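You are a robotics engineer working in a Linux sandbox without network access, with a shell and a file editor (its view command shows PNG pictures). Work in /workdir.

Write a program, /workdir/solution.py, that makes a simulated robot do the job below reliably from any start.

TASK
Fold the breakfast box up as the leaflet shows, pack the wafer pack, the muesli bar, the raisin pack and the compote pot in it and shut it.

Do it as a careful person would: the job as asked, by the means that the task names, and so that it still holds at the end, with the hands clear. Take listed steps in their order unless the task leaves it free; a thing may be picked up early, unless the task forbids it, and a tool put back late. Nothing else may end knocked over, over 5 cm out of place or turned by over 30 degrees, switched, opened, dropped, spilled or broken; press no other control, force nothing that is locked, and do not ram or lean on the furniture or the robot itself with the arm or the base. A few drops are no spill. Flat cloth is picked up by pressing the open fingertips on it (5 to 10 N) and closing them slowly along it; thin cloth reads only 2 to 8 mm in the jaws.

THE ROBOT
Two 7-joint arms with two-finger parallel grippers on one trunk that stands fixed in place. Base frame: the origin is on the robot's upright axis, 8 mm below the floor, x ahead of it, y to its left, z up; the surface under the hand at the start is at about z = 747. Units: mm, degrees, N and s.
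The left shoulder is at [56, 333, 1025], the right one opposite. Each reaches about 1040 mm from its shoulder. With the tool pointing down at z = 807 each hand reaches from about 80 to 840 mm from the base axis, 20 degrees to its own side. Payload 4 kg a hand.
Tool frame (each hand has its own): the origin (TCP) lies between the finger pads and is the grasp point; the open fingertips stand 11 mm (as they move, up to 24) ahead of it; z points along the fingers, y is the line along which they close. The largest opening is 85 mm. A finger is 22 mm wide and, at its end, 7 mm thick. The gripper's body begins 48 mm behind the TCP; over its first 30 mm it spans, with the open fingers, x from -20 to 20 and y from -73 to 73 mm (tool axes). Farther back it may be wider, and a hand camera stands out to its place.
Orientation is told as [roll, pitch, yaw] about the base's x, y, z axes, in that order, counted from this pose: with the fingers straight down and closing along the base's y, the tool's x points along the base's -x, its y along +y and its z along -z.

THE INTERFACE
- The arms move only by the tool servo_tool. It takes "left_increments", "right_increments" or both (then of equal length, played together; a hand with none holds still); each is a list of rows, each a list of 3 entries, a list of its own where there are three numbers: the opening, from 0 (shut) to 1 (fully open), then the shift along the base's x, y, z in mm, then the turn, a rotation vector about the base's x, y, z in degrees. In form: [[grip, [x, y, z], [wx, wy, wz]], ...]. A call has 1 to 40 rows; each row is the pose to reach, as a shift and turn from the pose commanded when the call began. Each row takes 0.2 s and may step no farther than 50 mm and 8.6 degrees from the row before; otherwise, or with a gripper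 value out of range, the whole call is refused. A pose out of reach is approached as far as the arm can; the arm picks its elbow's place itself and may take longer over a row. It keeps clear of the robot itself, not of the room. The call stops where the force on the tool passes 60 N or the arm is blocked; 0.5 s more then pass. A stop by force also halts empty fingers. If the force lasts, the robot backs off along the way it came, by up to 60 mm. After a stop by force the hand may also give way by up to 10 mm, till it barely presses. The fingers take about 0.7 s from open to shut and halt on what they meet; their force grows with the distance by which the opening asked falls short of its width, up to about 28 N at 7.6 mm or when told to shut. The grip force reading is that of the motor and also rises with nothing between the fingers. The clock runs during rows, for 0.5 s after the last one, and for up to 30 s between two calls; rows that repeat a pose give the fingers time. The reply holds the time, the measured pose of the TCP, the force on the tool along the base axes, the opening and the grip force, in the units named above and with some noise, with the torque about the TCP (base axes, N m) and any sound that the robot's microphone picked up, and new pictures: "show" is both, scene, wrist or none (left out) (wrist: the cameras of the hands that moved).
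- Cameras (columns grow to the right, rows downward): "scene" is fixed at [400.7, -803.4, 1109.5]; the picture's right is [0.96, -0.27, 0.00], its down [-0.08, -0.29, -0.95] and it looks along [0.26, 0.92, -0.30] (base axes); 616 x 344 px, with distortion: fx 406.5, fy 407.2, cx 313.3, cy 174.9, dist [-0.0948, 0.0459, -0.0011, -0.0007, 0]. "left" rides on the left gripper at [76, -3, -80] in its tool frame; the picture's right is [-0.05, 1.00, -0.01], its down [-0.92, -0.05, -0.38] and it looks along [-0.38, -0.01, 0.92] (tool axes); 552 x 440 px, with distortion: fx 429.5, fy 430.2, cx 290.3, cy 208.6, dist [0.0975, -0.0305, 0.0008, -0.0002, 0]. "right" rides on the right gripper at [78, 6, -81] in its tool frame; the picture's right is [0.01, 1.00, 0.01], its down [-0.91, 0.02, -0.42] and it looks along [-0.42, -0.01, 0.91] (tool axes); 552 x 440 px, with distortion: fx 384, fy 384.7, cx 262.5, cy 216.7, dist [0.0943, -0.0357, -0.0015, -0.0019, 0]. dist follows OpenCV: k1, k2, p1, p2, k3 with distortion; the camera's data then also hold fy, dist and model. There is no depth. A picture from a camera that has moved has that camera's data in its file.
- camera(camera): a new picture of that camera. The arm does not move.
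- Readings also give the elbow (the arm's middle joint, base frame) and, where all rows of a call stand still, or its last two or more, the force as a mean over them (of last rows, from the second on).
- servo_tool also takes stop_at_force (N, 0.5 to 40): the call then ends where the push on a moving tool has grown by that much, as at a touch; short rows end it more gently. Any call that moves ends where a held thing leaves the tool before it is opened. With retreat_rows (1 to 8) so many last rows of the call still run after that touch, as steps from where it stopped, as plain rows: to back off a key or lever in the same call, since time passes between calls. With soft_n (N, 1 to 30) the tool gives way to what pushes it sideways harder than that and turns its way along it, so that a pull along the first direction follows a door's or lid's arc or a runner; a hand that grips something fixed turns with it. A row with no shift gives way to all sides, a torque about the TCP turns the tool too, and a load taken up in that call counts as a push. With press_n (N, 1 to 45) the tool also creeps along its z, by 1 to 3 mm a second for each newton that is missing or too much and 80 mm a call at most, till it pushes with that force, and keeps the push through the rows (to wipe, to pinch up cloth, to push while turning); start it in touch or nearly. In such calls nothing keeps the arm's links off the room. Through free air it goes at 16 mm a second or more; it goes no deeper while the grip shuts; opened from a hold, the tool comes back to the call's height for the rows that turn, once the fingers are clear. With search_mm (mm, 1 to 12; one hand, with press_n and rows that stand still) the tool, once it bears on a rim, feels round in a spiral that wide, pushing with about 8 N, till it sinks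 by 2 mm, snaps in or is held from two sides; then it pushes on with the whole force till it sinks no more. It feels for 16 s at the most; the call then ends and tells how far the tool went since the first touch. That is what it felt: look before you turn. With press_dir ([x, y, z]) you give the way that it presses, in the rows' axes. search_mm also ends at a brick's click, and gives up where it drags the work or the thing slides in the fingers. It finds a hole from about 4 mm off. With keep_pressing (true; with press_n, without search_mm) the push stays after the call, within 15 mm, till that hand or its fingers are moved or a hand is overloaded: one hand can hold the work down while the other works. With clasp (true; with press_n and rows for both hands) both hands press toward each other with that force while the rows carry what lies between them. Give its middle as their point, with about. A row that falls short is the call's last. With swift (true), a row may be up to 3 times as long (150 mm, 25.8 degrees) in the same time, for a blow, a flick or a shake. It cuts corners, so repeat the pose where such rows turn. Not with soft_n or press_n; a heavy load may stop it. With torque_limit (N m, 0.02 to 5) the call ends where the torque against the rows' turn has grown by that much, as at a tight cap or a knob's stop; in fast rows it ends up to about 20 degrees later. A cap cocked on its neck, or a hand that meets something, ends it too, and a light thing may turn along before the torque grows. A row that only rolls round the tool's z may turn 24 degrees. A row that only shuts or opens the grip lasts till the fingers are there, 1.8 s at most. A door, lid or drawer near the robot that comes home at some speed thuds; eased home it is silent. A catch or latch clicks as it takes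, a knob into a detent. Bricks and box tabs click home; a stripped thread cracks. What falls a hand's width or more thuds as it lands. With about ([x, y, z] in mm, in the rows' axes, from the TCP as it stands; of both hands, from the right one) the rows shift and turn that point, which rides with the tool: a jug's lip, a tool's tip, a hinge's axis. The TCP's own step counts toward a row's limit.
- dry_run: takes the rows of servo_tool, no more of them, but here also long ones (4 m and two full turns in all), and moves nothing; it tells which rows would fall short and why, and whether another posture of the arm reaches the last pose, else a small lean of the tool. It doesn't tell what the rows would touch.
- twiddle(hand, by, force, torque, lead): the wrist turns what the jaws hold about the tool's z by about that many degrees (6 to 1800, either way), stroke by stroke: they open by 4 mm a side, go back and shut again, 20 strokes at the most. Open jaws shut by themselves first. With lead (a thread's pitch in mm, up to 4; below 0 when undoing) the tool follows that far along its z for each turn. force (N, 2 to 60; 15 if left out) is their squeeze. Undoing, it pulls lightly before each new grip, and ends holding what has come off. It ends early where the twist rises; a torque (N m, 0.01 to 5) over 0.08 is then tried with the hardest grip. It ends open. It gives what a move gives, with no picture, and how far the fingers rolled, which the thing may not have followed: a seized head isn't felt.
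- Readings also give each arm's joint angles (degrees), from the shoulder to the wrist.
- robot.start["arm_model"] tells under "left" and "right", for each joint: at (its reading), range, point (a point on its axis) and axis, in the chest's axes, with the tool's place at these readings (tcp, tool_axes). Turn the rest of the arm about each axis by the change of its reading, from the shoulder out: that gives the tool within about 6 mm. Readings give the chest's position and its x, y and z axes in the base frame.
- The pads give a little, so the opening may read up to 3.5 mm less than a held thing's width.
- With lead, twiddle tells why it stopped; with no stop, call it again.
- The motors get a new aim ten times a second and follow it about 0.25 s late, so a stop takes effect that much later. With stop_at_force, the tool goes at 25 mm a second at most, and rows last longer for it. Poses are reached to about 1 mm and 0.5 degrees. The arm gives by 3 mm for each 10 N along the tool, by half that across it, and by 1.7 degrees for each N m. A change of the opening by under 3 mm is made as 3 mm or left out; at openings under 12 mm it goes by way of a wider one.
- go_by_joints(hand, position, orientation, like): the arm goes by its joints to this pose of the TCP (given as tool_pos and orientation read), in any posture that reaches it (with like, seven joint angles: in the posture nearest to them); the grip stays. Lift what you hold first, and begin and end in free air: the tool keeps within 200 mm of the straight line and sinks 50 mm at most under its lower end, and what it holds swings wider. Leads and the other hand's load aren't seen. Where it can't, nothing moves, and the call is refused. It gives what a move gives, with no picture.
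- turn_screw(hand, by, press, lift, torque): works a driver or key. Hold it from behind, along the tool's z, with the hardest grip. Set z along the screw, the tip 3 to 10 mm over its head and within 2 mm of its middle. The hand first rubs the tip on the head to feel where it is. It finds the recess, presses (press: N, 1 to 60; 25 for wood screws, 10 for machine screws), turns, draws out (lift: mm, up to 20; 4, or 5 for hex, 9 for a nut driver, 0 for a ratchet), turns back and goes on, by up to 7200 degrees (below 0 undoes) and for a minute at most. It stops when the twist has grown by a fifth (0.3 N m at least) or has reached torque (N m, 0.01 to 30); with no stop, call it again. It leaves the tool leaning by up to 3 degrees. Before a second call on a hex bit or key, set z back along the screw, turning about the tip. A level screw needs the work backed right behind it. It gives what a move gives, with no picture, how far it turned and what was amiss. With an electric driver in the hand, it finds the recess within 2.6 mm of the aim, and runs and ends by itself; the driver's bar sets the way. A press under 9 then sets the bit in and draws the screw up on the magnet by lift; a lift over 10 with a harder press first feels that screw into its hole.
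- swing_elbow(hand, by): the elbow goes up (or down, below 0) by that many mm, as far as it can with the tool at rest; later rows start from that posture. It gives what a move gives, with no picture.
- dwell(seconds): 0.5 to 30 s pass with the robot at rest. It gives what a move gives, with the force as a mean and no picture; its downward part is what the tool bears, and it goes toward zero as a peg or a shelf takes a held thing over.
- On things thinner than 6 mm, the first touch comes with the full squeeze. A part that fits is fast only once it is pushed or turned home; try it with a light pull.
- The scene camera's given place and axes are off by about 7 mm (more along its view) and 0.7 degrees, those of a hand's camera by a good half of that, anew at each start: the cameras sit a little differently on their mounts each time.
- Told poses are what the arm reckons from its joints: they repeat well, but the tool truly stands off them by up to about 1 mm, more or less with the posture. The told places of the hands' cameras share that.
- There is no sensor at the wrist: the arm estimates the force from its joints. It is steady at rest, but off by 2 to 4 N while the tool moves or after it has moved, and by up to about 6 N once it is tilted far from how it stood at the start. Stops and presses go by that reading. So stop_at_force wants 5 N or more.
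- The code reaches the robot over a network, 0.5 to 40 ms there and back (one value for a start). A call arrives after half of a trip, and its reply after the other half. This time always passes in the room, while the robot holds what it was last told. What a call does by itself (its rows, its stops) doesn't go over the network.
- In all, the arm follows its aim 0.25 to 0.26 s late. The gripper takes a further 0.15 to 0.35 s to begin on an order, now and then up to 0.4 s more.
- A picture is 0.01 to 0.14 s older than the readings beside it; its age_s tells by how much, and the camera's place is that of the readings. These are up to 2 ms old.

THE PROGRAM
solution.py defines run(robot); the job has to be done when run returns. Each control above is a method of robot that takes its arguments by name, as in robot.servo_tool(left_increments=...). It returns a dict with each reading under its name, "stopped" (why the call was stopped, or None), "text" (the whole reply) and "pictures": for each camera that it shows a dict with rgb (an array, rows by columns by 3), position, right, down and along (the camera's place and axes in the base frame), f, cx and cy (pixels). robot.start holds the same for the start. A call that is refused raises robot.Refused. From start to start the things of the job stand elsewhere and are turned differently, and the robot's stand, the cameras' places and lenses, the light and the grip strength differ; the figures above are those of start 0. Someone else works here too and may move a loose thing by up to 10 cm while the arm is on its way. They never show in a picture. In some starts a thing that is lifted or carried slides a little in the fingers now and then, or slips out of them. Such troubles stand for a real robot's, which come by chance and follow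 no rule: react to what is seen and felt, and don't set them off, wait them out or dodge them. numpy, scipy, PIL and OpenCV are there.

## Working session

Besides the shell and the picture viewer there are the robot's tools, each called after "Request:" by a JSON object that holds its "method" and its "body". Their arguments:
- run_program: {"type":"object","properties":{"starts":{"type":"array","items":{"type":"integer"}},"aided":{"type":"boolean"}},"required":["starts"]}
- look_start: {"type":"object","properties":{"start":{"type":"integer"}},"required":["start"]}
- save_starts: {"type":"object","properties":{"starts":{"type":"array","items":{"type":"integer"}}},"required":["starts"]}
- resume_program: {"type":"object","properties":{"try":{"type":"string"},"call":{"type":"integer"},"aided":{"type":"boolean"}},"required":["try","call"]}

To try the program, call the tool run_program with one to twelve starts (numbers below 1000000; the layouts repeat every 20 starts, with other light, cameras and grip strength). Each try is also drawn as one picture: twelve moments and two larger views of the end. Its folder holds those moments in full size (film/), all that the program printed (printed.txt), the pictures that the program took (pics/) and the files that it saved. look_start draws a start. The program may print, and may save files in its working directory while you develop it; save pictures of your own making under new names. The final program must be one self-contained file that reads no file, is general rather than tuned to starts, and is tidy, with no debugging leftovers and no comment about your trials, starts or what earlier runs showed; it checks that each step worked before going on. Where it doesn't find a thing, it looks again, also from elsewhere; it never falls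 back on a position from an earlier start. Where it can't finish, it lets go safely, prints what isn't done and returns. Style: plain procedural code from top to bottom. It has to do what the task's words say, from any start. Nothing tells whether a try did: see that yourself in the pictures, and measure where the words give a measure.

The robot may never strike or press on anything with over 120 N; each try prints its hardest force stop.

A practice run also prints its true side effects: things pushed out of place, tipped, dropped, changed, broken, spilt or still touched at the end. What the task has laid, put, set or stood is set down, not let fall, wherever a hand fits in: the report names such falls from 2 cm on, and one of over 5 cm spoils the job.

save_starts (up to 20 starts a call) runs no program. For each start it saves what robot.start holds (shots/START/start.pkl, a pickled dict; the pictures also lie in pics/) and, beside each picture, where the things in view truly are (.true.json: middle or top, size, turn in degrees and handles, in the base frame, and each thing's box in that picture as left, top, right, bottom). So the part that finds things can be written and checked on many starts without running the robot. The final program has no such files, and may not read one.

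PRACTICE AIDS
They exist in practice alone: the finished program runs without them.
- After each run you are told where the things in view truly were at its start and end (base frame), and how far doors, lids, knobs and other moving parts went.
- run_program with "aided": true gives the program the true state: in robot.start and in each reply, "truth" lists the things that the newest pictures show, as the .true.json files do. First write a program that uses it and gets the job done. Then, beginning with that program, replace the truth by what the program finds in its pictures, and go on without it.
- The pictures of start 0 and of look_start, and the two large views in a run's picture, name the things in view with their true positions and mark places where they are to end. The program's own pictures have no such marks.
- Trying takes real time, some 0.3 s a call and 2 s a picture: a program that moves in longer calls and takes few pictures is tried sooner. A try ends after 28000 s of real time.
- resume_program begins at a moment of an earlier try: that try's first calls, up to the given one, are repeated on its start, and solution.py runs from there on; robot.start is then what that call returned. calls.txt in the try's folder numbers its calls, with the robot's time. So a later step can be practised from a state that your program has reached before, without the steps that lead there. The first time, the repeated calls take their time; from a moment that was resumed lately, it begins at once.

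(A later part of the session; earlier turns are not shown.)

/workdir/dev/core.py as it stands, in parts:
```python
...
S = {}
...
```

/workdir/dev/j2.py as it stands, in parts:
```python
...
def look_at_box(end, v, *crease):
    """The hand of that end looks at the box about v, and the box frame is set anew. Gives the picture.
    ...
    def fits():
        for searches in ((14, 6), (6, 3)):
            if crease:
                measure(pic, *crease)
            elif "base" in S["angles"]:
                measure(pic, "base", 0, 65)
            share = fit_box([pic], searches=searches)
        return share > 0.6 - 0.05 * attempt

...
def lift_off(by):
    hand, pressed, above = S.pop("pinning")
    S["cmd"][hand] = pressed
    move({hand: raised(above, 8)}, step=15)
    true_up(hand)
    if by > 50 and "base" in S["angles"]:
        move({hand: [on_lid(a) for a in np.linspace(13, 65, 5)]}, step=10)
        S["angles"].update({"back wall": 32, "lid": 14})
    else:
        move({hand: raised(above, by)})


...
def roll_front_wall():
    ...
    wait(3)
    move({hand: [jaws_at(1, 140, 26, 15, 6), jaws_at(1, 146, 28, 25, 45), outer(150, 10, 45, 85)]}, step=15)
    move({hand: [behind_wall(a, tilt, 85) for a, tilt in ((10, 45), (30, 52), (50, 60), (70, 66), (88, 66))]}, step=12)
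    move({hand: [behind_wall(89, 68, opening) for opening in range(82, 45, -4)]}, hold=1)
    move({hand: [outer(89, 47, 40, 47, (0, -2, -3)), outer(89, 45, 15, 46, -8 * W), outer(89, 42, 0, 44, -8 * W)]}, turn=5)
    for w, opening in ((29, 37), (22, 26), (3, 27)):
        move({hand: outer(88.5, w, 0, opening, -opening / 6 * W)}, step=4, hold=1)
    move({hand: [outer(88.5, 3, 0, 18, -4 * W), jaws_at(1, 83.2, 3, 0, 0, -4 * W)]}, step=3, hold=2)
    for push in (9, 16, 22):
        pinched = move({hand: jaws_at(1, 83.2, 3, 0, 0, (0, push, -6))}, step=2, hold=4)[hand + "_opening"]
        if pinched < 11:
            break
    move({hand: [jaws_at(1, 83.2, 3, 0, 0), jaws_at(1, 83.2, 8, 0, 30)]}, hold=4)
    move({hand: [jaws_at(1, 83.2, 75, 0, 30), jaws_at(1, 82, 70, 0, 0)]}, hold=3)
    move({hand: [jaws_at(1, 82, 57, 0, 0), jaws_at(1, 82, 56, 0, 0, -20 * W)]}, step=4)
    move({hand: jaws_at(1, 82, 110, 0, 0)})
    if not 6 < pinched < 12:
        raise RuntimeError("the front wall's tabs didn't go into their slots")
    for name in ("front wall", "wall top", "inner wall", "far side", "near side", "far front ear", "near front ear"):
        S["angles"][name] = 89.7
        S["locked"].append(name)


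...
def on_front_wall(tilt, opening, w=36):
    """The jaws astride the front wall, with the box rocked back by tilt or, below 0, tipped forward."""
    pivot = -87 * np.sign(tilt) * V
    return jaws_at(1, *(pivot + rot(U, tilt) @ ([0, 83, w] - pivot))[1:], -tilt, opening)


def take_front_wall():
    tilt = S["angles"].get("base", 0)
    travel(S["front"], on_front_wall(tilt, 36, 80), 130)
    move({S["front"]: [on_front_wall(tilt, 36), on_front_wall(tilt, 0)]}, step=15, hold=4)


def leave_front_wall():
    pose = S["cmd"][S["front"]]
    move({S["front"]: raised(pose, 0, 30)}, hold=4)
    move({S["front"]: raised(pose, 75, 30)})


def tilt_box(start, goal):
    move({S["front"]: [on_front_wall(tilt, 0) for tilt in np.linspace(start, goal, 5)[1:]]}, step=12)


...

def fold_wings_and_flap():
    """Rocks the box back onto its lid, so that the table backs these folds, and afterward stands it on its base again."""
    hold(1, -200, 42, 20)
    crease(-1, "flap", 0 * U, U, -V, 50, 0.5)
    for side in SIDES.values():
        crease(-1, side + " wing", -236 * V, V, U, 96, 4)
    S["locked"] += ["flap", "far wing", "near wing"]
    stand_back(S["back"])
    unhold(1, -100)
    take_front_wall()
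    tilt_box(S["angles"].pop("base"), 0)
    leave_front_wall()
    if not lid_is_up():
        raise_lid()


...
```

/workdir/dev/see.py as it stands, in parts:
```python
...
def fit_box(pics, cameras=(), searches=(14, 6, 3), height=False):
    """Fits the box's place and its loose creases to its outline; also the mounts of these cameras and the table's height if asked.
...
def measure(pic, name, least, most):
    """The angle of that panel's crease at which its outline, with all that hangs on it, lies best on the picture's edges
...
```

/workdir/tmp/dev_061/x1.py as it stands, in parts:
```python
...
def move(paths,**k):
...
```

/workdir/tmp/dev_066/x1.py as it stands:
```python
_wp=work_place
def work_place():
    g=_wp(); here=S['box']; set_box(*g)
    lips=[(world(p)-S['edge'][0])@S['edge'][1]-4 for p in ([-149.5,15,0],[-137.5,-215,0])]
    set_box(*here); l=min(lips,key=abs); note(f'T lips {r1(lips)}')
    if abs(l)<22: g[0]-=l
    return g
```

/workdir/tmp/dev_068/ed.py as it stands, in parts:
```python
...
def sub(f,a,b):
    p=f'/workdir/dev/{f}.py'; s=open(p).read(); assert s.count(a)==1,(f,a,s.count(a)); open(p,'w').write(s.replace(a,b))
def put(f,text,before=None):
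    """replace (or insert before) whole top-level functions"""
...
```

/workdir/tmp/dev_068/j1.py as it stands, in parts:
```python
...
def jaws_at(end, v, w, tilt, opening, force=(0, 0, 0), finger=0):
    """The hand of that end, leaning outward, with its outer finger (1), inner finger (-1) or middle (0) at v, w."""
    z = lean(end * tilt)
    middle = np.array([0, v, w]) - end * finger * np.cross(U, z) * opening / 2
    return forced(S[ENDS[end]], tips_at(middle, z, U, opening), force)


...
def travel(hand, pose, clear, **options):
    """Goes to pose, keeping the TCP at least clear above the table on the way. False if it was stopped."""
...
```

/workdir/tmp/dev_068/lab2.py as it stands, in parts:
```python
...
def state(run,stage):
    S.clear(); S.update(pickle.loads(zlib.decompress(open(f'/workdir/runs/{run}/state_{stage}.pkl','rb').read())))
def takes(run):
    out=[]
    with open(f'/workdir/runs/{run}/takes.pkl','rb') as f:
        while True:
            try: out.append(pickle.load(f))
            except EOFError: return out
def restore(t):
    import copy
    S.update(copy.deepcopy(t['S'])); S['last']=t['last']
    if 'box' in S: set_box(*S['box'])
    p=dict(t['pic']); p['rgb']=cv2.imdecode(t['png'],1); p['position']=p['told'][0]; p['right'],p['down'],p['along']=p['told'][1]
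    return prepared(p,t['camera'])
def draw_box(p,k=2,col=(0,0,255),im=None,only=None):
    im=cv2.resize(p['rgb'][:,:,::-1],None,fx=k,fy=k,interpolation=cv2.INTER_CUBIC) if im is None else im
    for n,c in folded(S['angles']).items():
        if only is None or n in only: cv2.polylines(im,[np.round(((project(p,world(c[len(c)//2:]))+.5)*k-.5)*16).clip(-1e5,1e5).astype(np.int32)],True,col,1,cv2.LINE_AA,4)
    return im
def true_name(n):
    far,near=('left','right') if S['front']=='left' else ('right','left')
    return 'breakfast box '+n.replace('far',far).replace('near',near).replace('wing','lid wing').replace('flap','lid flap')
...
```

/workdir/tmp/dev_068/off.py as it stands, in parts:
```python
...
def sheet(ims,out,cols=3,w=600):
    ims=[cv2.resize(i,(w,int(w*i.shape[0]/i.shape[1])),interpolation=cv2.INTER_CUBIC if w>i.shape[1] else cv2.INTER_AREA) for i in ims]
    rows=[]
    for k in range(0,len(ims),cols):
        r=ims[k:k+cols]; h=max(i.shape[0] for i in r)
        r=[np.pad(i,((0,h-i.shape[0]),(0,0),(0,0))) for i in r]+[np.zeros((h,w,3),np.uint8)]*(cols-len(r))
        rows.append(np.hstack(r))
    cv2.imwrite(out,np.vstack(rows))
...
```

```bash
cd /workdir && cat dev/lab2.py; cat dev/ed.py
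```

```text
import sys,time,zlib,types; sys.path.insert(0,'/workdir/dev')
from off import *
for f in ('core','see','j1','j2'): exec(compile(open(f'/workdir/dev/{f}.py').read(),f'/workdir/dev/{f}.py','exec'))
def state(run,stage):
    S.clear(); S.update(pickle.loads(zlib.decompress(open(f'/workdir/runs/{run}/state_{stage}.pkl','rb').read())))
def takes(run):
    out=[]
    with open(f'/workdir/runs/{run}/takes.pkl','rb') as f:
        while True:
            try: out.append(pickle.load(f))
            except EOFError: return out
def restore(t):
    import copy
    S.update(copy.deepcopy(t['S'])); S['last']=t['last']
    if 'box' in S: set_box(*S['box'])
    p=dict(t['pic']); p['rgb']=cv2.imdecode(t['png'],1); p['position']=p['told'][0]; p['right'],p['down'],p['along']=p['told'][1]
    return prepared(p,t['camera'])
def draw_box(p,k=2,col=(0,0,255),im=None,only=None):
    im=cv2.resize(p['rgb'][:,:,::-1],None,fx=k,fy=k,interpolation=cv2.INTER_CUBIC) if im is None else im
    for n,c in folded(S['angles']).items():
        if only is None or n in only: cv2.polylines(im,[np.round(((project(p,world(c[len(c)//2:]))+.5)*k-.5)*16).clip(-1e5,1e5).astype(np.int32)],True,col,1,cv2.LINE_AA,4)
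    return im
def true_name(n):
    far,near=('left','right') if S['front']=='left' else ('right','left')
    return 'breakfast box '+n.replace('far',far).replace('near',near).replace('wing','lid wing').replace('flap','lid flap')
def map_image():
    im=np.dstack([S['top']*150+S['inside']*40]*3).astype(np.uint8)
    if 'busy' in S: im[S['busy'],2]+=60
    for c in folded({}).values(): cv2.polylines(im,[to_map(world(c)).astype(np.int32)],True,(0,90,160),1)
    for n,p in S['food'].items(): cv2.fillConvexPoly(im,cv2.convexHull(to_map(food_corners(n,p)).astype(np.int32)),(255,0,0))
    for h in HANDS: cv2.circle(im,tuple(map(int,to_map(shoulder(h)))),330,(0,160,0),1)
    return im[::-1,::-1].copy()
def show(pairs,cols=2,w=640,fit=True):
    ims=[]
    for run,call in pairs:
        state(run,'survey'); t=[t for t in takes(run) if t['call']==call][0]; p=restore(t)
        if fit: print(run,call,round(fit_box([p]),2),{k:round(v) for k,v in S['angles'].items()})
        im=draw_box(p); m=outline_matches(p,3)
        for q in m[1]: cv2.circle(im,tuple(map(int,q*2+.5)),2,(0,255,0),-1)
        im[cv2.resize(p['open'],None,fx=2,fy=2)<.5]//=2; ims.append(im)
    sheet(ims,'/workdir/tmp/a.png',cols,w)
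import re
def sub(f,a,b):
    p=f'/workdir/dev/{f}.py'; s=open(p).read(); assert s.count(a)==1,(f,a,s.count(a)); open(p,'w').write(s.replace(a,b))
def put(f,text,before=None):
    """replace (or insert before) whole top-level functions"""
    p=f'/workdir/dev/{f}.py'; s=open(p).read()
    for part in re.split(r'\n\n\n(?=def )',text.strip('\n')):
        name=re.match(r'def (\w+)',part).group(1)
        m=re.search(r'^def '+name+r'\(.*?(?=\n\n\n|\n?\Z)',s,re.S|re.M)
        if m: s=s[:m.start()]+part+s[m.end():]
        elif before: i=s.index('def '+before+'('); s=s[:i]+part+'\n\n\n'+s[i:]
        else: s=s.rstrip('\n')+'\n\n\n'+part+'\n'
    open(p,'w').write(s)
def drop(f,name):
    p=f'/workdir/dev/{f}.py'; s=open(p).read(); s,n=re.subn(r'^def '+name+r'\(.*?(\n\n\n|\n?\Z)','',s,1,re.S|re.M); assert n; open(p,'w').write(s)
```

```bash
cd /workdir && cat > tmp/q1.py <<'E'
exec(open('/workdir/dev/lab2.py').read())
import glob,os
ims=[]
for d in sorted(glob.glob('/workdir/runs/07[23]_*')):
    run=os.path.basename(d); state(run,'survey')
    t=[t for t in takes(run) if 'unhold' in t['where'] and 'base' in t['S']['angles']][-1]
    p=restore(t); a0=dict(S['angles']); b0=S['box'].copy(); out=[]
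    for se in ((14,6),(6,3)):
        out.append(measure(p,'base',0,65)); q=fit_box([p],searches=se); out.append(round(S['angles']['base'],1))
    print(run[-3:],out,round(q,2),{k:round(S['angles'][k]) for k in('back wall','lid')},'true',t['truth']['breakfast box'].get('tilt'),[round(t['truth'][true_name(n)]['now']) for n in('back wall','lid')], 'locked' , 'lid' in S['locked'])
    if run[-3:] in('227','226'):
        ims.append(draw_box(p))
sheet(ims,'/workdir/tmp/a.png',2,640)
E
python3 tmp/q1.py
```

```text
220 [np.float64(31.0), np.float64(30.2), np.float64(30.0), np.float64(30.2)] 0.95 {'back wall': 32, 'lid': 14} true 31 [31, 12] locked True
221 [np.float64(1.0), np.float64(1.0), np.float64(0.0), np.float64(0.0)] 0.92 {'back wall': 32, 'lid': 14} true 0 [28, 12] locked True
222 [np.float64(2.0), np.float64(2.0), np.float64(2.0), np.float64(2.0)] 0.86 {'back wall': 32, 'lid': 14} true 0 [28, 12] locked True
223 [np.float64(1.0), np.float64(1.0), np.float64(0.0), np.float64(0.0)] 0.87 {'back wall': 32, 'lid': 14} true 0 [31, 15] locked True
224 [np.float64(31.0), np.float64(31.3), np.float64(31.0), np.float64(31.4)] 0.94 {'back wall': 32, 'lid': 14} true 30 [30, 11] locked True
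225 [np.float64(31.0), np.float64(30.6), np.float64(31.0), np.float64(30.6)] 0.91 {'back wall': 32, 'lid': 14} true 30 [30, 12] locked True
226 [np.float64(2.0), np.float64(2.0), np.float64(3.0), np.float64(3.0)] 0.82 {'back wall': 32, 'lid': 14} true 0 [32, 6] locked True
227 [np.float64(58.0), np.float64(49.8), np.float64(44.0), np.float64(41.6)] 0.6 {'back wall': 32, 'lid': 14} true 30 [32, 13] locked True
228 [np.float64(31.0), np.float64(30.3), np.float64(30.0), np.float64(30.3)] 0.96 {'back wall': 32, 'lid': 14} true 31 [32, 13] locked True
229 [np.float64(1.0), np.float64(1.0), np.float64(0.0), np.float64(0.0)] 0.86 {'back wall': 32, 'lid': 14} true 0 [28, 14] locked True
230 [np.float64(2.0), np.float64(2.0), np.float64(2.0), np.float64(2.0)] 0.82 {'back wall': 32, 'lid': 14} true 0 [30, 14] locked True
231 [np.float64(0.0), np.float64(0.0), np.float64(0.0), np.float64(0.0)] 0.88 {'back wall': 32, 'lid': 14} true 0 [32, 22] locked True
232 [np.float64(1.0), np.float64(1.0), np.float64(0.0), np.float64(0.0)] 0.94 {'back wall': 32, 'lid': 14} true 0 [30, 14] locked True
233 [np.float64(31.0), np.float64(31.0), np.float64(31.0), np.float64(31.0)] 0.91 {'back wall': 32, 'lid': 14} true 30 [30, 12] locked True
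234 [np.float64(1.0), np.float64(1.0), np.float64(1.0), np.float64(1.0)] 0.9 {'back wall': 32, 'lid': 14} true 0 [30, 14] locked True
235 [np.float64(31.0), np.float64(30.6), np.float64(31.0), np.float64(30.7)] 0.95 {'back wall': 32, 'lid': 14} true 30 [30, 13] locked True
236 [np.float64(2.0), np.float64(2.0), np.float64(1.0), np.float64(1.0)] 0.96 {'back wall': 32, 'lid': 14} true 0 [30, 14] locked True
237 [np.float64(0.0), np.float64(0.0), np.float64(1.0), np.float64(1.0)] 0.92 {'back wall': 32, 'lid': 14} true 0 [30, 4] locked True
238 [np.float64(0.0), np.float64(0.0), np.float64(0.0), np.float64(0.0)] 0.86 {'back wall': 32, 'lid': 14} true 0 [30, 12] locked True
239 [np.float64(2.0), np.float64(2.0), np.float64(1.0), np.float64(1.0)] 0.82 {'back wall': 32, 'lid': 14} true 0 [30, 22] locked True
```

View /workdir/tmp/a.png

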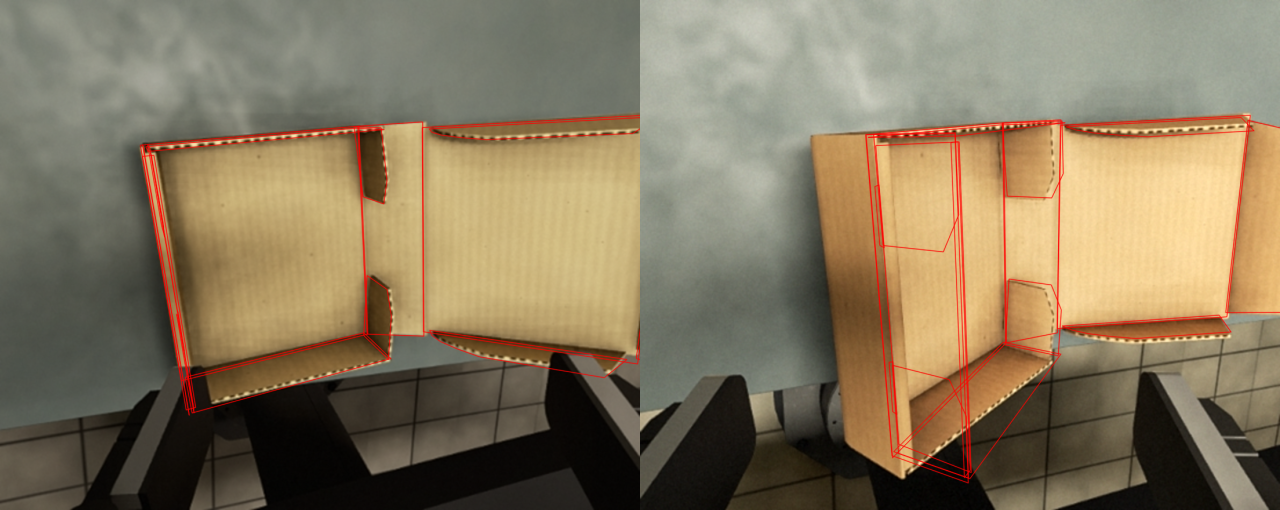

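```bash
cd /workdir && cp -r dev tmp/dev_073 && cat > tmp/e.py <<'E'
exec(open('/workdir/dev/ed.py').read())
sub('j2','measure(pic, "base", 0, 65)','measure(pic, "base", 0, angles["base"] + 8)')
sub('j2','S["angles"].update({"back wall": 32, "lid": 14})','S["angles"].update({"base": 31, "back wall": 31, "lid": 13})')
put('j2','''def take_front_wall():
    hand = S["front"]
    for _ in range(3):
        tilt = S["angles"].get("base", 0)
        travel(hand, on_front_wall(tilt, 36, 80), 130)
        if 6 < move({hand: [on_front_wall(tilt, 36), on_front_wall(tilt, 0)]}, step=15, hold=4)[hand + "_opening"] < 13:
            return
        leave_front_wall()
        look_at_box(1, -40)
    raise RuntimeError("the front wall couldn't be grasped")
''')
put('j2','''def stand_on_base():
    for _ in range(4):
        if S["angles"]["base"] < 12:
            del S["angles"]["base"]
            return
        take_front_wall()
        tilt_box(S["angles"]["base"], 0)
        leave_front_wall()
        look_at_box(1, -40)
    raise RuntimeError("the box wouldn't stand on its base")
''','fold_wings_and_flap')
sub('j2','''    take_front_wall()
    tilt_box(S["angles"].pop("base"), 0)
    leave_front_wall()
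''','''    stand_on_base()
''')
E
python3 tmp/e.py; cat dev/x1.py; ./F move jaws_at forced raised; for s in 221 225 229; do grep -E 'm roll_front_wall:2[346]' runs/072_start$s/log.txt | cut -c38-110; done
```

```text
def run(robot):
    begin(robot)
    unwind("right", (np.array([460, -300, 1060.]), upright(), 85.0))
    _move({"right": looking("right", [930, 30, 880], 470, upright(15, 72))})
    robot.camera(camera="right")
def move(paths, step=30.0, turn=7.0, hold=0, carrying=False, **options):
    """paths: hand -> (tcp, axes, opening mm), or a list of them; lists of equal length are played together.
    It goes on past rows that are out of reach and, unless carrying, past card that slides out of the fingers."""
    rows = split_up({h: (p if isinstance(p, list) else [p]) for h, p in paths.items()}, step, turn)
    rows = {h: r + r[-1:] * hold for h, r in rows.items()}
    for _ in range(12):
        call = {}
        for h in rows:
            p0, r0, _ = S["cmd"][h]
            call[h + "_increments"] = [
                [float(np.clip(g / 85.0, 0, 1)), (p - p0).tolist(), np.degrees(Rot.from_matrix(r @ r0.T).as_rotvec()).tolist()]
                for p, r, g in rows[h][:40]]
        reply = S["last"] = S["robot"].servo_tool(**call, **options)
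        short = re.findall(r"(left|right) hand out of reach.*?row (\d+)", reply["text"])
        ends = re.findall(r"row (\d+)", reply["stopped"])[:1] if reply["stopped"] else [row for _, row in short]
        done = max(map(int, ends), default=1 if reply["stopped"] else 40)
        S["cmd"].update({h: rows[h][:done][-1] for h in rows})
        for h in HANDS if reply["stopped"] else [h for h, _ in short]:
            resync(h)
        if reply["stopped"] and (carrying or "left the tool" not in reply["stopped"]):
            break
        rows = split_up({h: r[done - bool(reply["stopped"]):] for h, r in rows.items()}, step, turn)
        if not any(rows.values()):
            break
    return reply

def jaws_at(end, v, w, tilt, opening, force=(0, 0, 0), finger=0):
    """The hand of that end, leaning outward, with its outer finger (1), inner finger (-1) or middle (0) at v, w."""
    z = lean(end * tilt)
    middle = np.array([0, v, w]) - end * finger * np.cross(U, z) * opening / 2
    return forced(S[ENDS[end]], tips_at(middle, z, U, opening), force)

def forced(hand, pose, force):
    return pushing(hand, pose, S["axes"] @ np.asarray(force, float))

def raised(pose, by, opening=None):
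    return pose[0] + by * W, pose[1], pose[2] if opening is None else opening

3 c317 t=556 l[-1.0, 68.8, 29.2] F[-2, 0, 3] o37.6 g1
3 c318 t=557 l[-0.8, 74.1, 22.5] F[-1, 0, 3] o27.3 g4
3 c319 t=559 l[0.5, 73.7, 8.1] F[-2, 0, 10] o27.9 g7
3 c320 t=560 l[0.7, 75.7, 7.8] F[-1, -10, 9] o24.8 g20
3 c321 t=563 l[0.6, 78.6, 7.8] F[-2, -13, 12] o19.5 g17
3 c322 t=565 l[0.8, 84.2, 6.8] F[-1, -13, 11] o9.2 g18
3 c271 t=496 l[-1.9, 69.8, 28.7] F[-1, 0, 8] o36.8 g2
3 c272 t=497 l[-1.4, 74.9, 21.6] F[1, 0, 5] o26.9 g4
3 c273 t=499 l[-0.5, 74.5, 8.3] F[-1, 2, 14] o27.5 g7
3 c274 t=500 l[-0.2, 77.1, 8.1] F[0, -6, 13] o23.2 g21
3 c275 t=502 l[-0.3, 79.9, 7.9] F[-2, -11, 16] o17.9 g20
3 c276 t=505 l[-0.0, 85.0, 6.4] F[-2, -12, 15] o8.8 g14
3 c267 t=510 l[-1.3, 69.2, 27.7] F[-2, 0, 5] o38.1 g2
3 c269 t=512 l[-0.6, 74.6, 22.4] F[0, -1, 5] o27.5 g3
3 c270 t=514 l[-0.1, 74.1, 5.3] F[1, -1, 8] o29.2 g4
3 c271 t=516 l[-0.0, 77.4, 5.1] F[1, -7, 7] o22.7 g16
3 c272 t=518 l[-0.1, 81.0, 5.1] F[-1, -12, 10] o15.9 g12
3 c273 t=520 l[0.0, 84.6, 3.8] F[-1, -13, 8] o9.2 g16
```

```bash
cd /workdir && cat > dev/x1.py <<'E'
def trial():
    hand=S['front']
    p,a,_=S['cmd'][hand]; S['cmd'][hand]=p,a,0.0
    move({hand: jaws_at(1, 83.2, 8, 0, 0, (0, 0, 0))}, step=2, hold=4)
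    move({hand: jaws_at(1, 83.2, 10, 0, 0, (0, 0, 3))}, step=2, hold=4)
    move({hand: jaws_at(1, 83.2, 10, 0, 0, (0, 5, 3))}, step=2, hold=4)
    move({hand: jaws_at(1, 83.2, 10, 0, 0, (0, 9, 3))}, step=2, hold=4)
    move({hand: jaws_at(1, 83.2, 10, 0, 0, (0, 14, 3))}, step=2, hold=4)
STEPS=[(trial,'')]
E
./M -r 072_start221 fold_sides_and_ears -t 072_start221 320 -e x1 -w trial
```

```text
try 072_start221 call 320
```

Request:
{"method": "resume_program", "body": {"try": "072_start221", "call": 320, "aided": true}}

```text
start 221: the program ran to its end; ended at 571 s after 16 calls; force stops 0; side effects: bb box is still touched; bb box front is still touched; bb box inner is still touched; picture: runs/074_start221/film.png
truly, at the start (base frame, mm): breakfast box middle [554.0, 64.0, 745.0], turned 177.0 degrees; wafer pack middle [447.0, 438.0, 755.0], turned 170.0 degrees; breakfast box inside top [554.0, 62.0, 746.0], turned 177.0 degrees; muesli bar middle [472.0, 310.0, 753.0], turned 39.0 degrees; raisin pack middle [430.0, -298.0, 753.0], turned 115.0 degrees; compote pot middle [550.0, -362.0, 755.0], turned -54.0 degrees; breakfast box lid middle [544.0, -157.0, 745.0], turned to 0.0 degrees (shut 90.0, open 0.0); breakfast box lid flap middle [540.0, -260.0, 745.0], turned to 0.0 degrees (shut 90.0, open 0.0); breakfast box right lid wing middle [432.0, -156.0, 745.0], turned to 0.0 degrees (shut 90.0, open 0.0); breakfast box left lid wing middle [657.0, -165.0, 745.0], turned to 0.0 degrees (shut 90.0, open 0.0); breakfast box back wall middle [549.0, -49.0, 745.0], turned to -0.0 degrees (shut 90.0, open 0.0); breakfast box right back ear middle [426.0, -43.0, 745.0], turned to 0.0 degrees (shut 90.0, open 0.0); breakfast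 box right front ear middle [436.0, 182.0, 745.0], turned to -0.0 degrees (shut 90.0, open 0.0); breakfast box left back ear middle [672.0, -54.0, 745.0], turned to 0.0 degrees (shut 90.0, open 0.0); breakfast box right side middle [431.0, 69.0, 745.0], turned to 0.0 degrees (shut 90.0, open 0.0); breakfast box front wall middle [559.0, 177.0, 745.0], turned to -0.0 degrees (shut 90.0, open 0.0)
truly, at the end (base frame, mm): breakfast box middle [479.0, 100.0, 745.0], turned -180.0 degrees; wafer pack middle [447.0, 487.0, 755.0], turned 180.0 degrees; breakfast box inside top [479.0, 98.0, 746.0], turned -180.0 degrees; muesli bar middle [561.0, 487.0, 753.0], turned 0.0 degrees; raisin pack middle [436.0, -493.0, 753.0], turned 180.0 degrees; compote pot middle [517.0, -448.0, 755.0], turned -54.0 degrees; breakfast box inner wall middle [478.0, 180.0, 774.0], turned to 107.5 degrees (shut 90.0, open 0.0); breakfast box front wall middle [478.0, 186.0, 772.0], turned to 89.9 degrees (shut 90.0, open 0.0); breakfast box wall top middle [478.0, 183.0, 799.0], turned to 72.8 degrees (shut 90.0, open 0.0); breakfast box back wall middle [479.0, -13.0, 745.0], turned to 0.0 degrees (shut 90.0, open 0.0); breakfast box right back ear middle [412.0, 14.0, 771.0], turned to 84.4 degrees (shut 90.0, open 0.0); breakfast box left back ear middle [546.0, 13.0, 771.0], turned to 82.7 degrees (shut 90.0, open 0.0); breakfast box right front ear middle [411.0, 183.0, 771.0], turned to 89.6 degrees (shut 90.0, open 0.0); breakfast box right side middle [382.0, 100.0, 772.0], turned to 90.3 degrees (shut 90.0, open 0.0); breakfast box left side middle [575.0, 100.0, 772.0], turned to 90.3 degrees (shut 90.0, open 0.0); breakfast box lid middle [479.0, -121.0, 745.0], turned to -0.0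 degrees (shut 90.0, open 0.0)
truly, parts that move: breakfast box lid turns from 90 (shut) to 0 (open) degrees: 0 at the start, 0 to 0 on the way, -0 at the end; breakfast box lid flap turns from 90 (shut) to 0 (open) degrees: 0 at the start, 0 to 0 on the way, 0 at the end; breakfast box right lid wing turns from 90 (shut) to 0 (open) degrees: 0 at the start, 0 to 0 on the way, 0 at the end; breakfast box left lid wing turns from 90 (shut) to 0 (open) degrees: 0 at the start, 0 to 0 on the way, 0 at the end; breakfast box back wall turns from 90 (shut) to 0 (open) degrees: -0 at the start, -0 to -0 on the way, 0 at the end; breakfast box right back ear turns from 90 (shut) to 0 (open) degrees: 0 at the start, -36.1 to 149 on the way, 84.4 at the end; breakfast box right front ear turns from 90 (shut) to 0 (open) degrees: -0 at the start, -36.1 to 146.4 on the way, 89.6 at the end; breakfast box left back ear turns from 90 (shut) to 0 (open) degrees: 0 at the start, -31.9 to 146.5 on the way, 82.7 at the end
```

```bash
cd /workdir && cut -c1-230 runs/074*/log.txt
```

```text
m trial:3 c321 t=562 l[0.5, 82.8, 7.6] F[-2, -10, 9] o10.7 g16 Rs=90 Ls=90 Rfe=90 Lfe=90 Rbe=84 Lbe=83 Fw=90 Top=70 In=109 box[-0.3, 0.1, 0.5] 0.2
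m trial:4 c324 t=564 l[0.6, 83.8, 7.4] F[0, -9, 1] o9.2 g19 Top=72 box[-0.3, 0.1, 0.5] 0.2
m trial:5 c327 t=566 l[0.4, 84.1, 7.4] F[-1, -12, 1] o9.2 g20 box[-0.3, 0.1, 0.5] 0.2
m trial:6 c330 t=568 l[0.1, 84.5, 7.7] F[-1, -15, 2] o9.2 g20 box[-0.3, 1.1, 0.5] 0.2
m trial:7 c333 t=570 l[0.2, 86.2, 7.2] F[-2, -20, 1] o9.2 g20 box[-0.3, 3.1, 0.5] 0.2
== trial c336 t=571
```

```bash
cd /workdir && cat > tmp/e.py <<'E'
exec(open('/workdir/dev/ed.py').read())
sub('j2','''    for push in (9, 16, 22):
        pinched = move({hand: jaws_at(1, 83.2, 3, 0, 0, (0, push, -6))}, step=2, hold=4)[hand + "_opening"]''','''    for w, push in ((3, 9), (10, 9), (12, 16), (12, 22)):  # tabs that drag on the floor come free as the hand eases up
        pinched = move({hand: jaws_at(1, 83.2, w, 0, 0, (0, push, -6))}, step=2, hold=4)[hand + "_opening"]''')
s=open('/workdir/dev/j2.py').read()
i=s.index('    for w, push in ((3, 9)'); j=s.index('    if not 6 < pinched')
open('/workdir/dev/x1.py','w').write("def trial():\n    hand=S['front']\n    p,a,_=S['cmd'][hand]; S['cmd'][hand]=p,a,0.0\n"+s[i:j]+"STEPS=[(trial,'')]\n")
E
python3 tmp/e.py; sed -i 's/    p,a,_=S\[.cmd.\]\[hand\]; S\[.cmd.\]\[hand\]=p,a,0.0/    S["cmd"][hand]=jaws_at(1, 83.2, 3, 0, 0, -4 * W)/' dev/x1.py; head -4 dev/x1.py; ./M -r 072_start221 fold_sides_and_ears -t 072_start221 320 -e x1 -w trial
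```

```text
def trial():
    hand=S['front']
    S["cmd"][hand]=jaws_at(1, 83.2, 3, 0, 0, -4 * W)
    for w, push in ((3, 9), (10, 9), (12, 16), (12, 22)):  # tabs that drag on the floor come free as the hand eases up
try 072_start221 call 320
```

Request:
{"method": "resume_program", "body": {"try": "072_start221", "call": 320, "aided": true}}

```text
start 221: the program ran to its end; ended at 573 s after 19 calls; force stops 0; side effects: bb box is still touched; picture: runs/075_start221/film.png
truly, at the start (base frame, mm): breakfast box middle [554.0, 64.0, 745.0], turned 177.0 degrees; wafer pack middle [447.0, 438.0, 755.0], turned 170.0 degrees; breakfast box inside top [554.0, 62.0, 746.0], turned 177.0 degrees; muesli bar middle [472.0, 310.0, 753.0], turned 39.0 degrees; raisin pack middle [430.0, -298.0, 753.0], turned 115.0 degrees; compote pot middle [550.0, -362.0, 755.0], turned -54.0 degrees; breakfast box lid middle [544.0, -157.0, 745.0], turned to 0.0 degrees (shut 90.0, open 0.0); breakfast box lid flap middle [540.0, -260.0, 745.0], turned to 0.0 degrees (shut 90.0, open 0.0); breakfast box right lid wing middle [432.0, -156.0, 745.0], turned to 0.0 degrees (shut 90.0, open 0.0); breakfast box left lid wing middle [657.0, -165.0, 745.0], turned to 0.0 degrees (shut 90.0, open 0.0); breakfast box back wall middle [549.0, -49.0, 745.0], turned to -0.0 degrees (shut 90.0, open 0.0); breakfast box right back ear middle [426.0, -43.0, 745.0], turned to 0.0 degrees (shut 90.0, open 0.0); breakfast box right front ear middle [436.0, 182.0, 745.0], turned to -0.0 degrees (shut 90.0, open 0.0); breakfast box left back ear middle [672.0, -54.0, 745.0], turned to 0.0 degrees (shut 90.0, open 0.0); breakfast box right side middle [431.0, 69.0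, 745.0], turned to 0.0 degrees (shut 90.0, open 0.0); breakfast box front wall middle [559.0, 177.0, 745.0], turned to -0.0 degrees (shut 90.0, open 0.0)
truly, at the end (base frame, mm): breakfast box middle [479.0, 97.0, 745.0], turned -180.0 degrees; wafer pack middle [447.0, 487.0, 755.0], turned 180.0 degrees; breakfast box inside top [479.0, 96.0, 746.0], turned -180.0 degrees; muesli bar middle [561.0, 487.0, 753.0], turned 0.0 degrees; raisin pack middle [436.0, -493.0, 753.0], turned 180.0 degrees; compote pot middle [517.0, -448.0, 755.0], turned -54.0 degrees; breakfast box back wall middle [479.0, -16.0, 745.0], turned to 0.0 degrees (shut 90.0, open 0.0); breakfast box right back ear middle [412.0, 11.0, 771.0], turned to 84.5 degrees (shut 90.0, open 0.0); breakfast box left back ear middle [546.0, 11.0, 771.0], turned to 82.7 degrees (shut 90.0, open 0.0); breakfast box wall top middle [479.0, 181.0, 798.0], turned to 87.7 degrees (shut 90.0, open 0.0); breakfast box inner wall middle [479.0, 177.0, 772.0], turned to 91.5 degrees (shut 90.0, open 0.0); breakfast box front wall middle [479.0, 184.0, 772.0], turned to 89.5 degrees (shut 90.0, open 0.0); breakfast box left front ear middle [546.0, 181.0, 771.0], turned to 89.6 degrees (shut 90.0, open 0.0); breakfast box right side middle [382.0, 97.0, 772.0], turned to 90.1 degrees (shut 90.0, open 0.0); breakfast box left side middle [575.0, 98.0, 772.0], turned to 90.2 degrees (shut 90.0, open 0.0); breakfast box lid middle [479.0, -124.0, 745.0], turned to -0.0 degrees (shut 90.0, open 0.0)
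truly, parts that move: breakfast box lid turns from 90 (shut) to 0 (open) degrees: 0 at the start, 0 to 0 on the way, -0 at the end; breakfast box lid flap turns from 90 (shut) to 0 (open) degrees: 0 at the start, 0 to 0 on the way, 0 at the end; breakfast box right lid wing turns from 90 (shut) to 0 (open) degrees: 0 at the start, 0 to 0 on the way, 0 at the end; breakfast box left lid wing turns from 90 (shut) to 0 (open) degrees: 0 at the start, 0 to 0 on the way, 0 at the end; breakfast box back wall turns from 90 (shut) to 0 (open) degrees: -0 at the start, -0 to -0 on the way, 0 at the end; breakfast box right back ear turns from 90 (shut) to 0 (open) degrees: 0 at the start, 0 to 84.5 on the way, 84.5 at the end; breakfast box right front ear turns from 90 (shut) to 0 (open) degrees: -0 at the start, -0 to -0 on the way, -0 at the end; breakfast box left back ear turns from 90 (shut) to 0 (open) degrees: 0 at the start, 0 to 82.7 on the way, 82.7 at the end
```

```bash
cd /workdir && cut -c1-230 runs/075*/log.txt
```

```text
m trial:4 c321 t=563 l[0.6, 78.6, 7.6] F[-2, -13, 12] o19.5 g17 Rs=90 Ls=90 Rbe=84 Lbe=83 Fw=89 Top=79 In=89 box[-0.3, 0.1, 0.5] 0.2
m trial:4 c324 t=565 l[0.1, 84.2, 7.9] F[0, -7, -1] o9.2 g18 Top=72 In=108 box[-0.3, 0.1, 0.5] 0.2
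m trial:7 c327 t=566 l[-0.4, 82.8, 8.1] F[-1, 0, 0] o30.4 g0 Top=80 In=99 box[-0.3, 1.1, 0.5] 0.2
!! trial:7 heard: click, click
m trial:8 c330 t=568 l[-0.0, 82.0, 69.9] F[-2, 1, -3] o0.0 g16 Lfe=90 box[-0.3, 0.1, 0.5] 0.2
m trial:9 c333 t=571 l[-0.2, 81.4, 55.6] F[-2, 0, 15] o0.0 g12 Top=88 In=92 box[-0.3, 0.1, 0.5] 0.2
m trial:10 c336 t=572 l[0.1, 81.7, 110.3] F[-1, 1, -2] o0.0 g16 box[-0.3, 0.1, 0.5] 0.2
== trial c339 t=573
```

```bash
cd /workdir && ./M --final && python3 - <<'E'
import ast,re
s=open('solution.py').read(); t=ast.parse(s)
for n in t.body:
    names=[n.name] if isinstance(n,ast.FunctionDef) else [x.id for a in getattr(n,'targets',[]) for x in ast.walk(a) if isinstance(x,ast.Name)] if isinstance(n,ast.Assign) else [a.asname or a.name for a in n.names] if isinstance(n,(ast.Import,ast.ImportFrom)) else []
    for m in names:
        if len(re.findall(r'\b'+m+r'\b',s))<2: print('unused',m)
    if isinstance(n,ast.FunctionDef):
        st={x.id for x in ast.walk(n) if isinstance(x,ast.Name) and isinstance(x.ctx,ast.Store)}|{a.arg for x in ast.walk(n) if isinstance(x,ast.arguments) for a in x.args}
        ld={x.id for x in ast.walk(n) if isinstance(x,ast.Name) and isinstance(x.ctx,ast.Load)}
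        if st-ld-{'_'}: print(n.name,st-ld-{'_'})
print(len(s.split('\n')),max(map(len,s.split('\n'))))
E
grep -nE 'truth|open\(|pickle|print\(|imwrite' solution.py; grep -nE '#' solution.py | grep -v -- '-----' | cut -c1-200; head -22 solution.py; md5sum solution.py; cp solution.py tmp/final_076.py
```

```text
unused run
1613 164
965:def footprint(box, rectangles):
980:        overhang = (footprint((x, y, yaw), [(-108, 0, -300, 150)]) & ~S["inside"]).sum()
981:        return overhang + (footprint((x, y, yaw), [(0, 230, -300, 150)]) & behind).sum() + 2 * abs(x - 480)
1018:    S["busy"] = footprint(goal, [(-200, 200, -380, 230), (-70, 130, -480, 320)]) > 0
1020:        S["busy"] |= footprint(box, [(-165, 165, -310, 160), (-110, 110, -362, 215)]) > 0
1609:            print(f"Stopped: {trouble}. Not done: {', '.join(what for _, what in STEPS[number:])}.")
1612:    print("The box is folded, packed and shut.")
10:JOINT_GIVE = 1e-6 * np.array([0.9, 0.85, 1.6, 1.35, 2.7, 2.5, 2.5])  # rad for each N mm
11:WRIST = 309.0  # from the wrist's centre to the TCP
14:# The blank in the box frame: panel -> (parent, the way out from its crease, the crease's place that way, outline).
15:# The base's own angle is that by which the whole box is rocked back.
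36:# Food: name -> (usual length, width, height; hue of its colour against the table's tint, in degrees).
44:FLOOR = 3.0  # the card's thickness
1074:        S["angles"]["far side"] = min(S["angles"]["far side"], 76)  # seen edge-on, its sag would pass for a shift of the box
1307:    for w, push in ((3, 9), (10, 9), (12, 16), (12, 22)):  # tabs that drag on the floor come free as the hand eases up
import itertools
import re

import numpy as np
import cv2
from scipy.spatial.transform import Rotation as Rot

HANDS = ("left", "right")
DOWN = np.diag([-1.0, 1.0, -1.0])
JOINT_GIVE = 1e-6 * np.array([0.9, 0.85, 1.6, 1.35, 2.7, 2.5, 2.5])  # rad for each N mm
WRIST = 309.0  # from the wrist's centre to the TCP
U, V, W = np.eye(3)

# The blank in the box frame: panel -> (parent, the way out from its crease, the crease's place that way, outline).
# The base's own angle is that by which the whole box is rocked back.
PANELS = {
    "base": (None, V, -86.6, [(-96.5, -86.6), (96.5, -86.6), (96.5, 86.6), (-96.5, 86.6)]),
    "front wall": ("base", V, 86.6, [(-96.5, 86.6), (96.5, 86.6), (96.5, 139.6), (-96.5, 139.6)]),
    "wall top": ("front wall", V, 139.6, [(-92.5, 139.6), (92.5, 139.6), (92.5, 146.4), (-92.5, 146.4)]),
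    "inner wall": ("wall top", V, 146.4, [(-92.5, 146.4), (92.5, 146.4), (90.7, 196.9), (-90.7, 196.9)]),
    "back wall": ("base", -V, 86.6, [(-96.5, -86.6), (96.5, -86.6), (96.5, -139.6), (-96.5, -139.6)]),
    "lid": ("back wall", -V, 139.6, [(-92.1, -139.6), (92.1, -139.6), (92.1, -302.6), (-92.1, -302.6)]),
9fbc97e8542a8098dfea4b82cc3cedd8  solution.py
```

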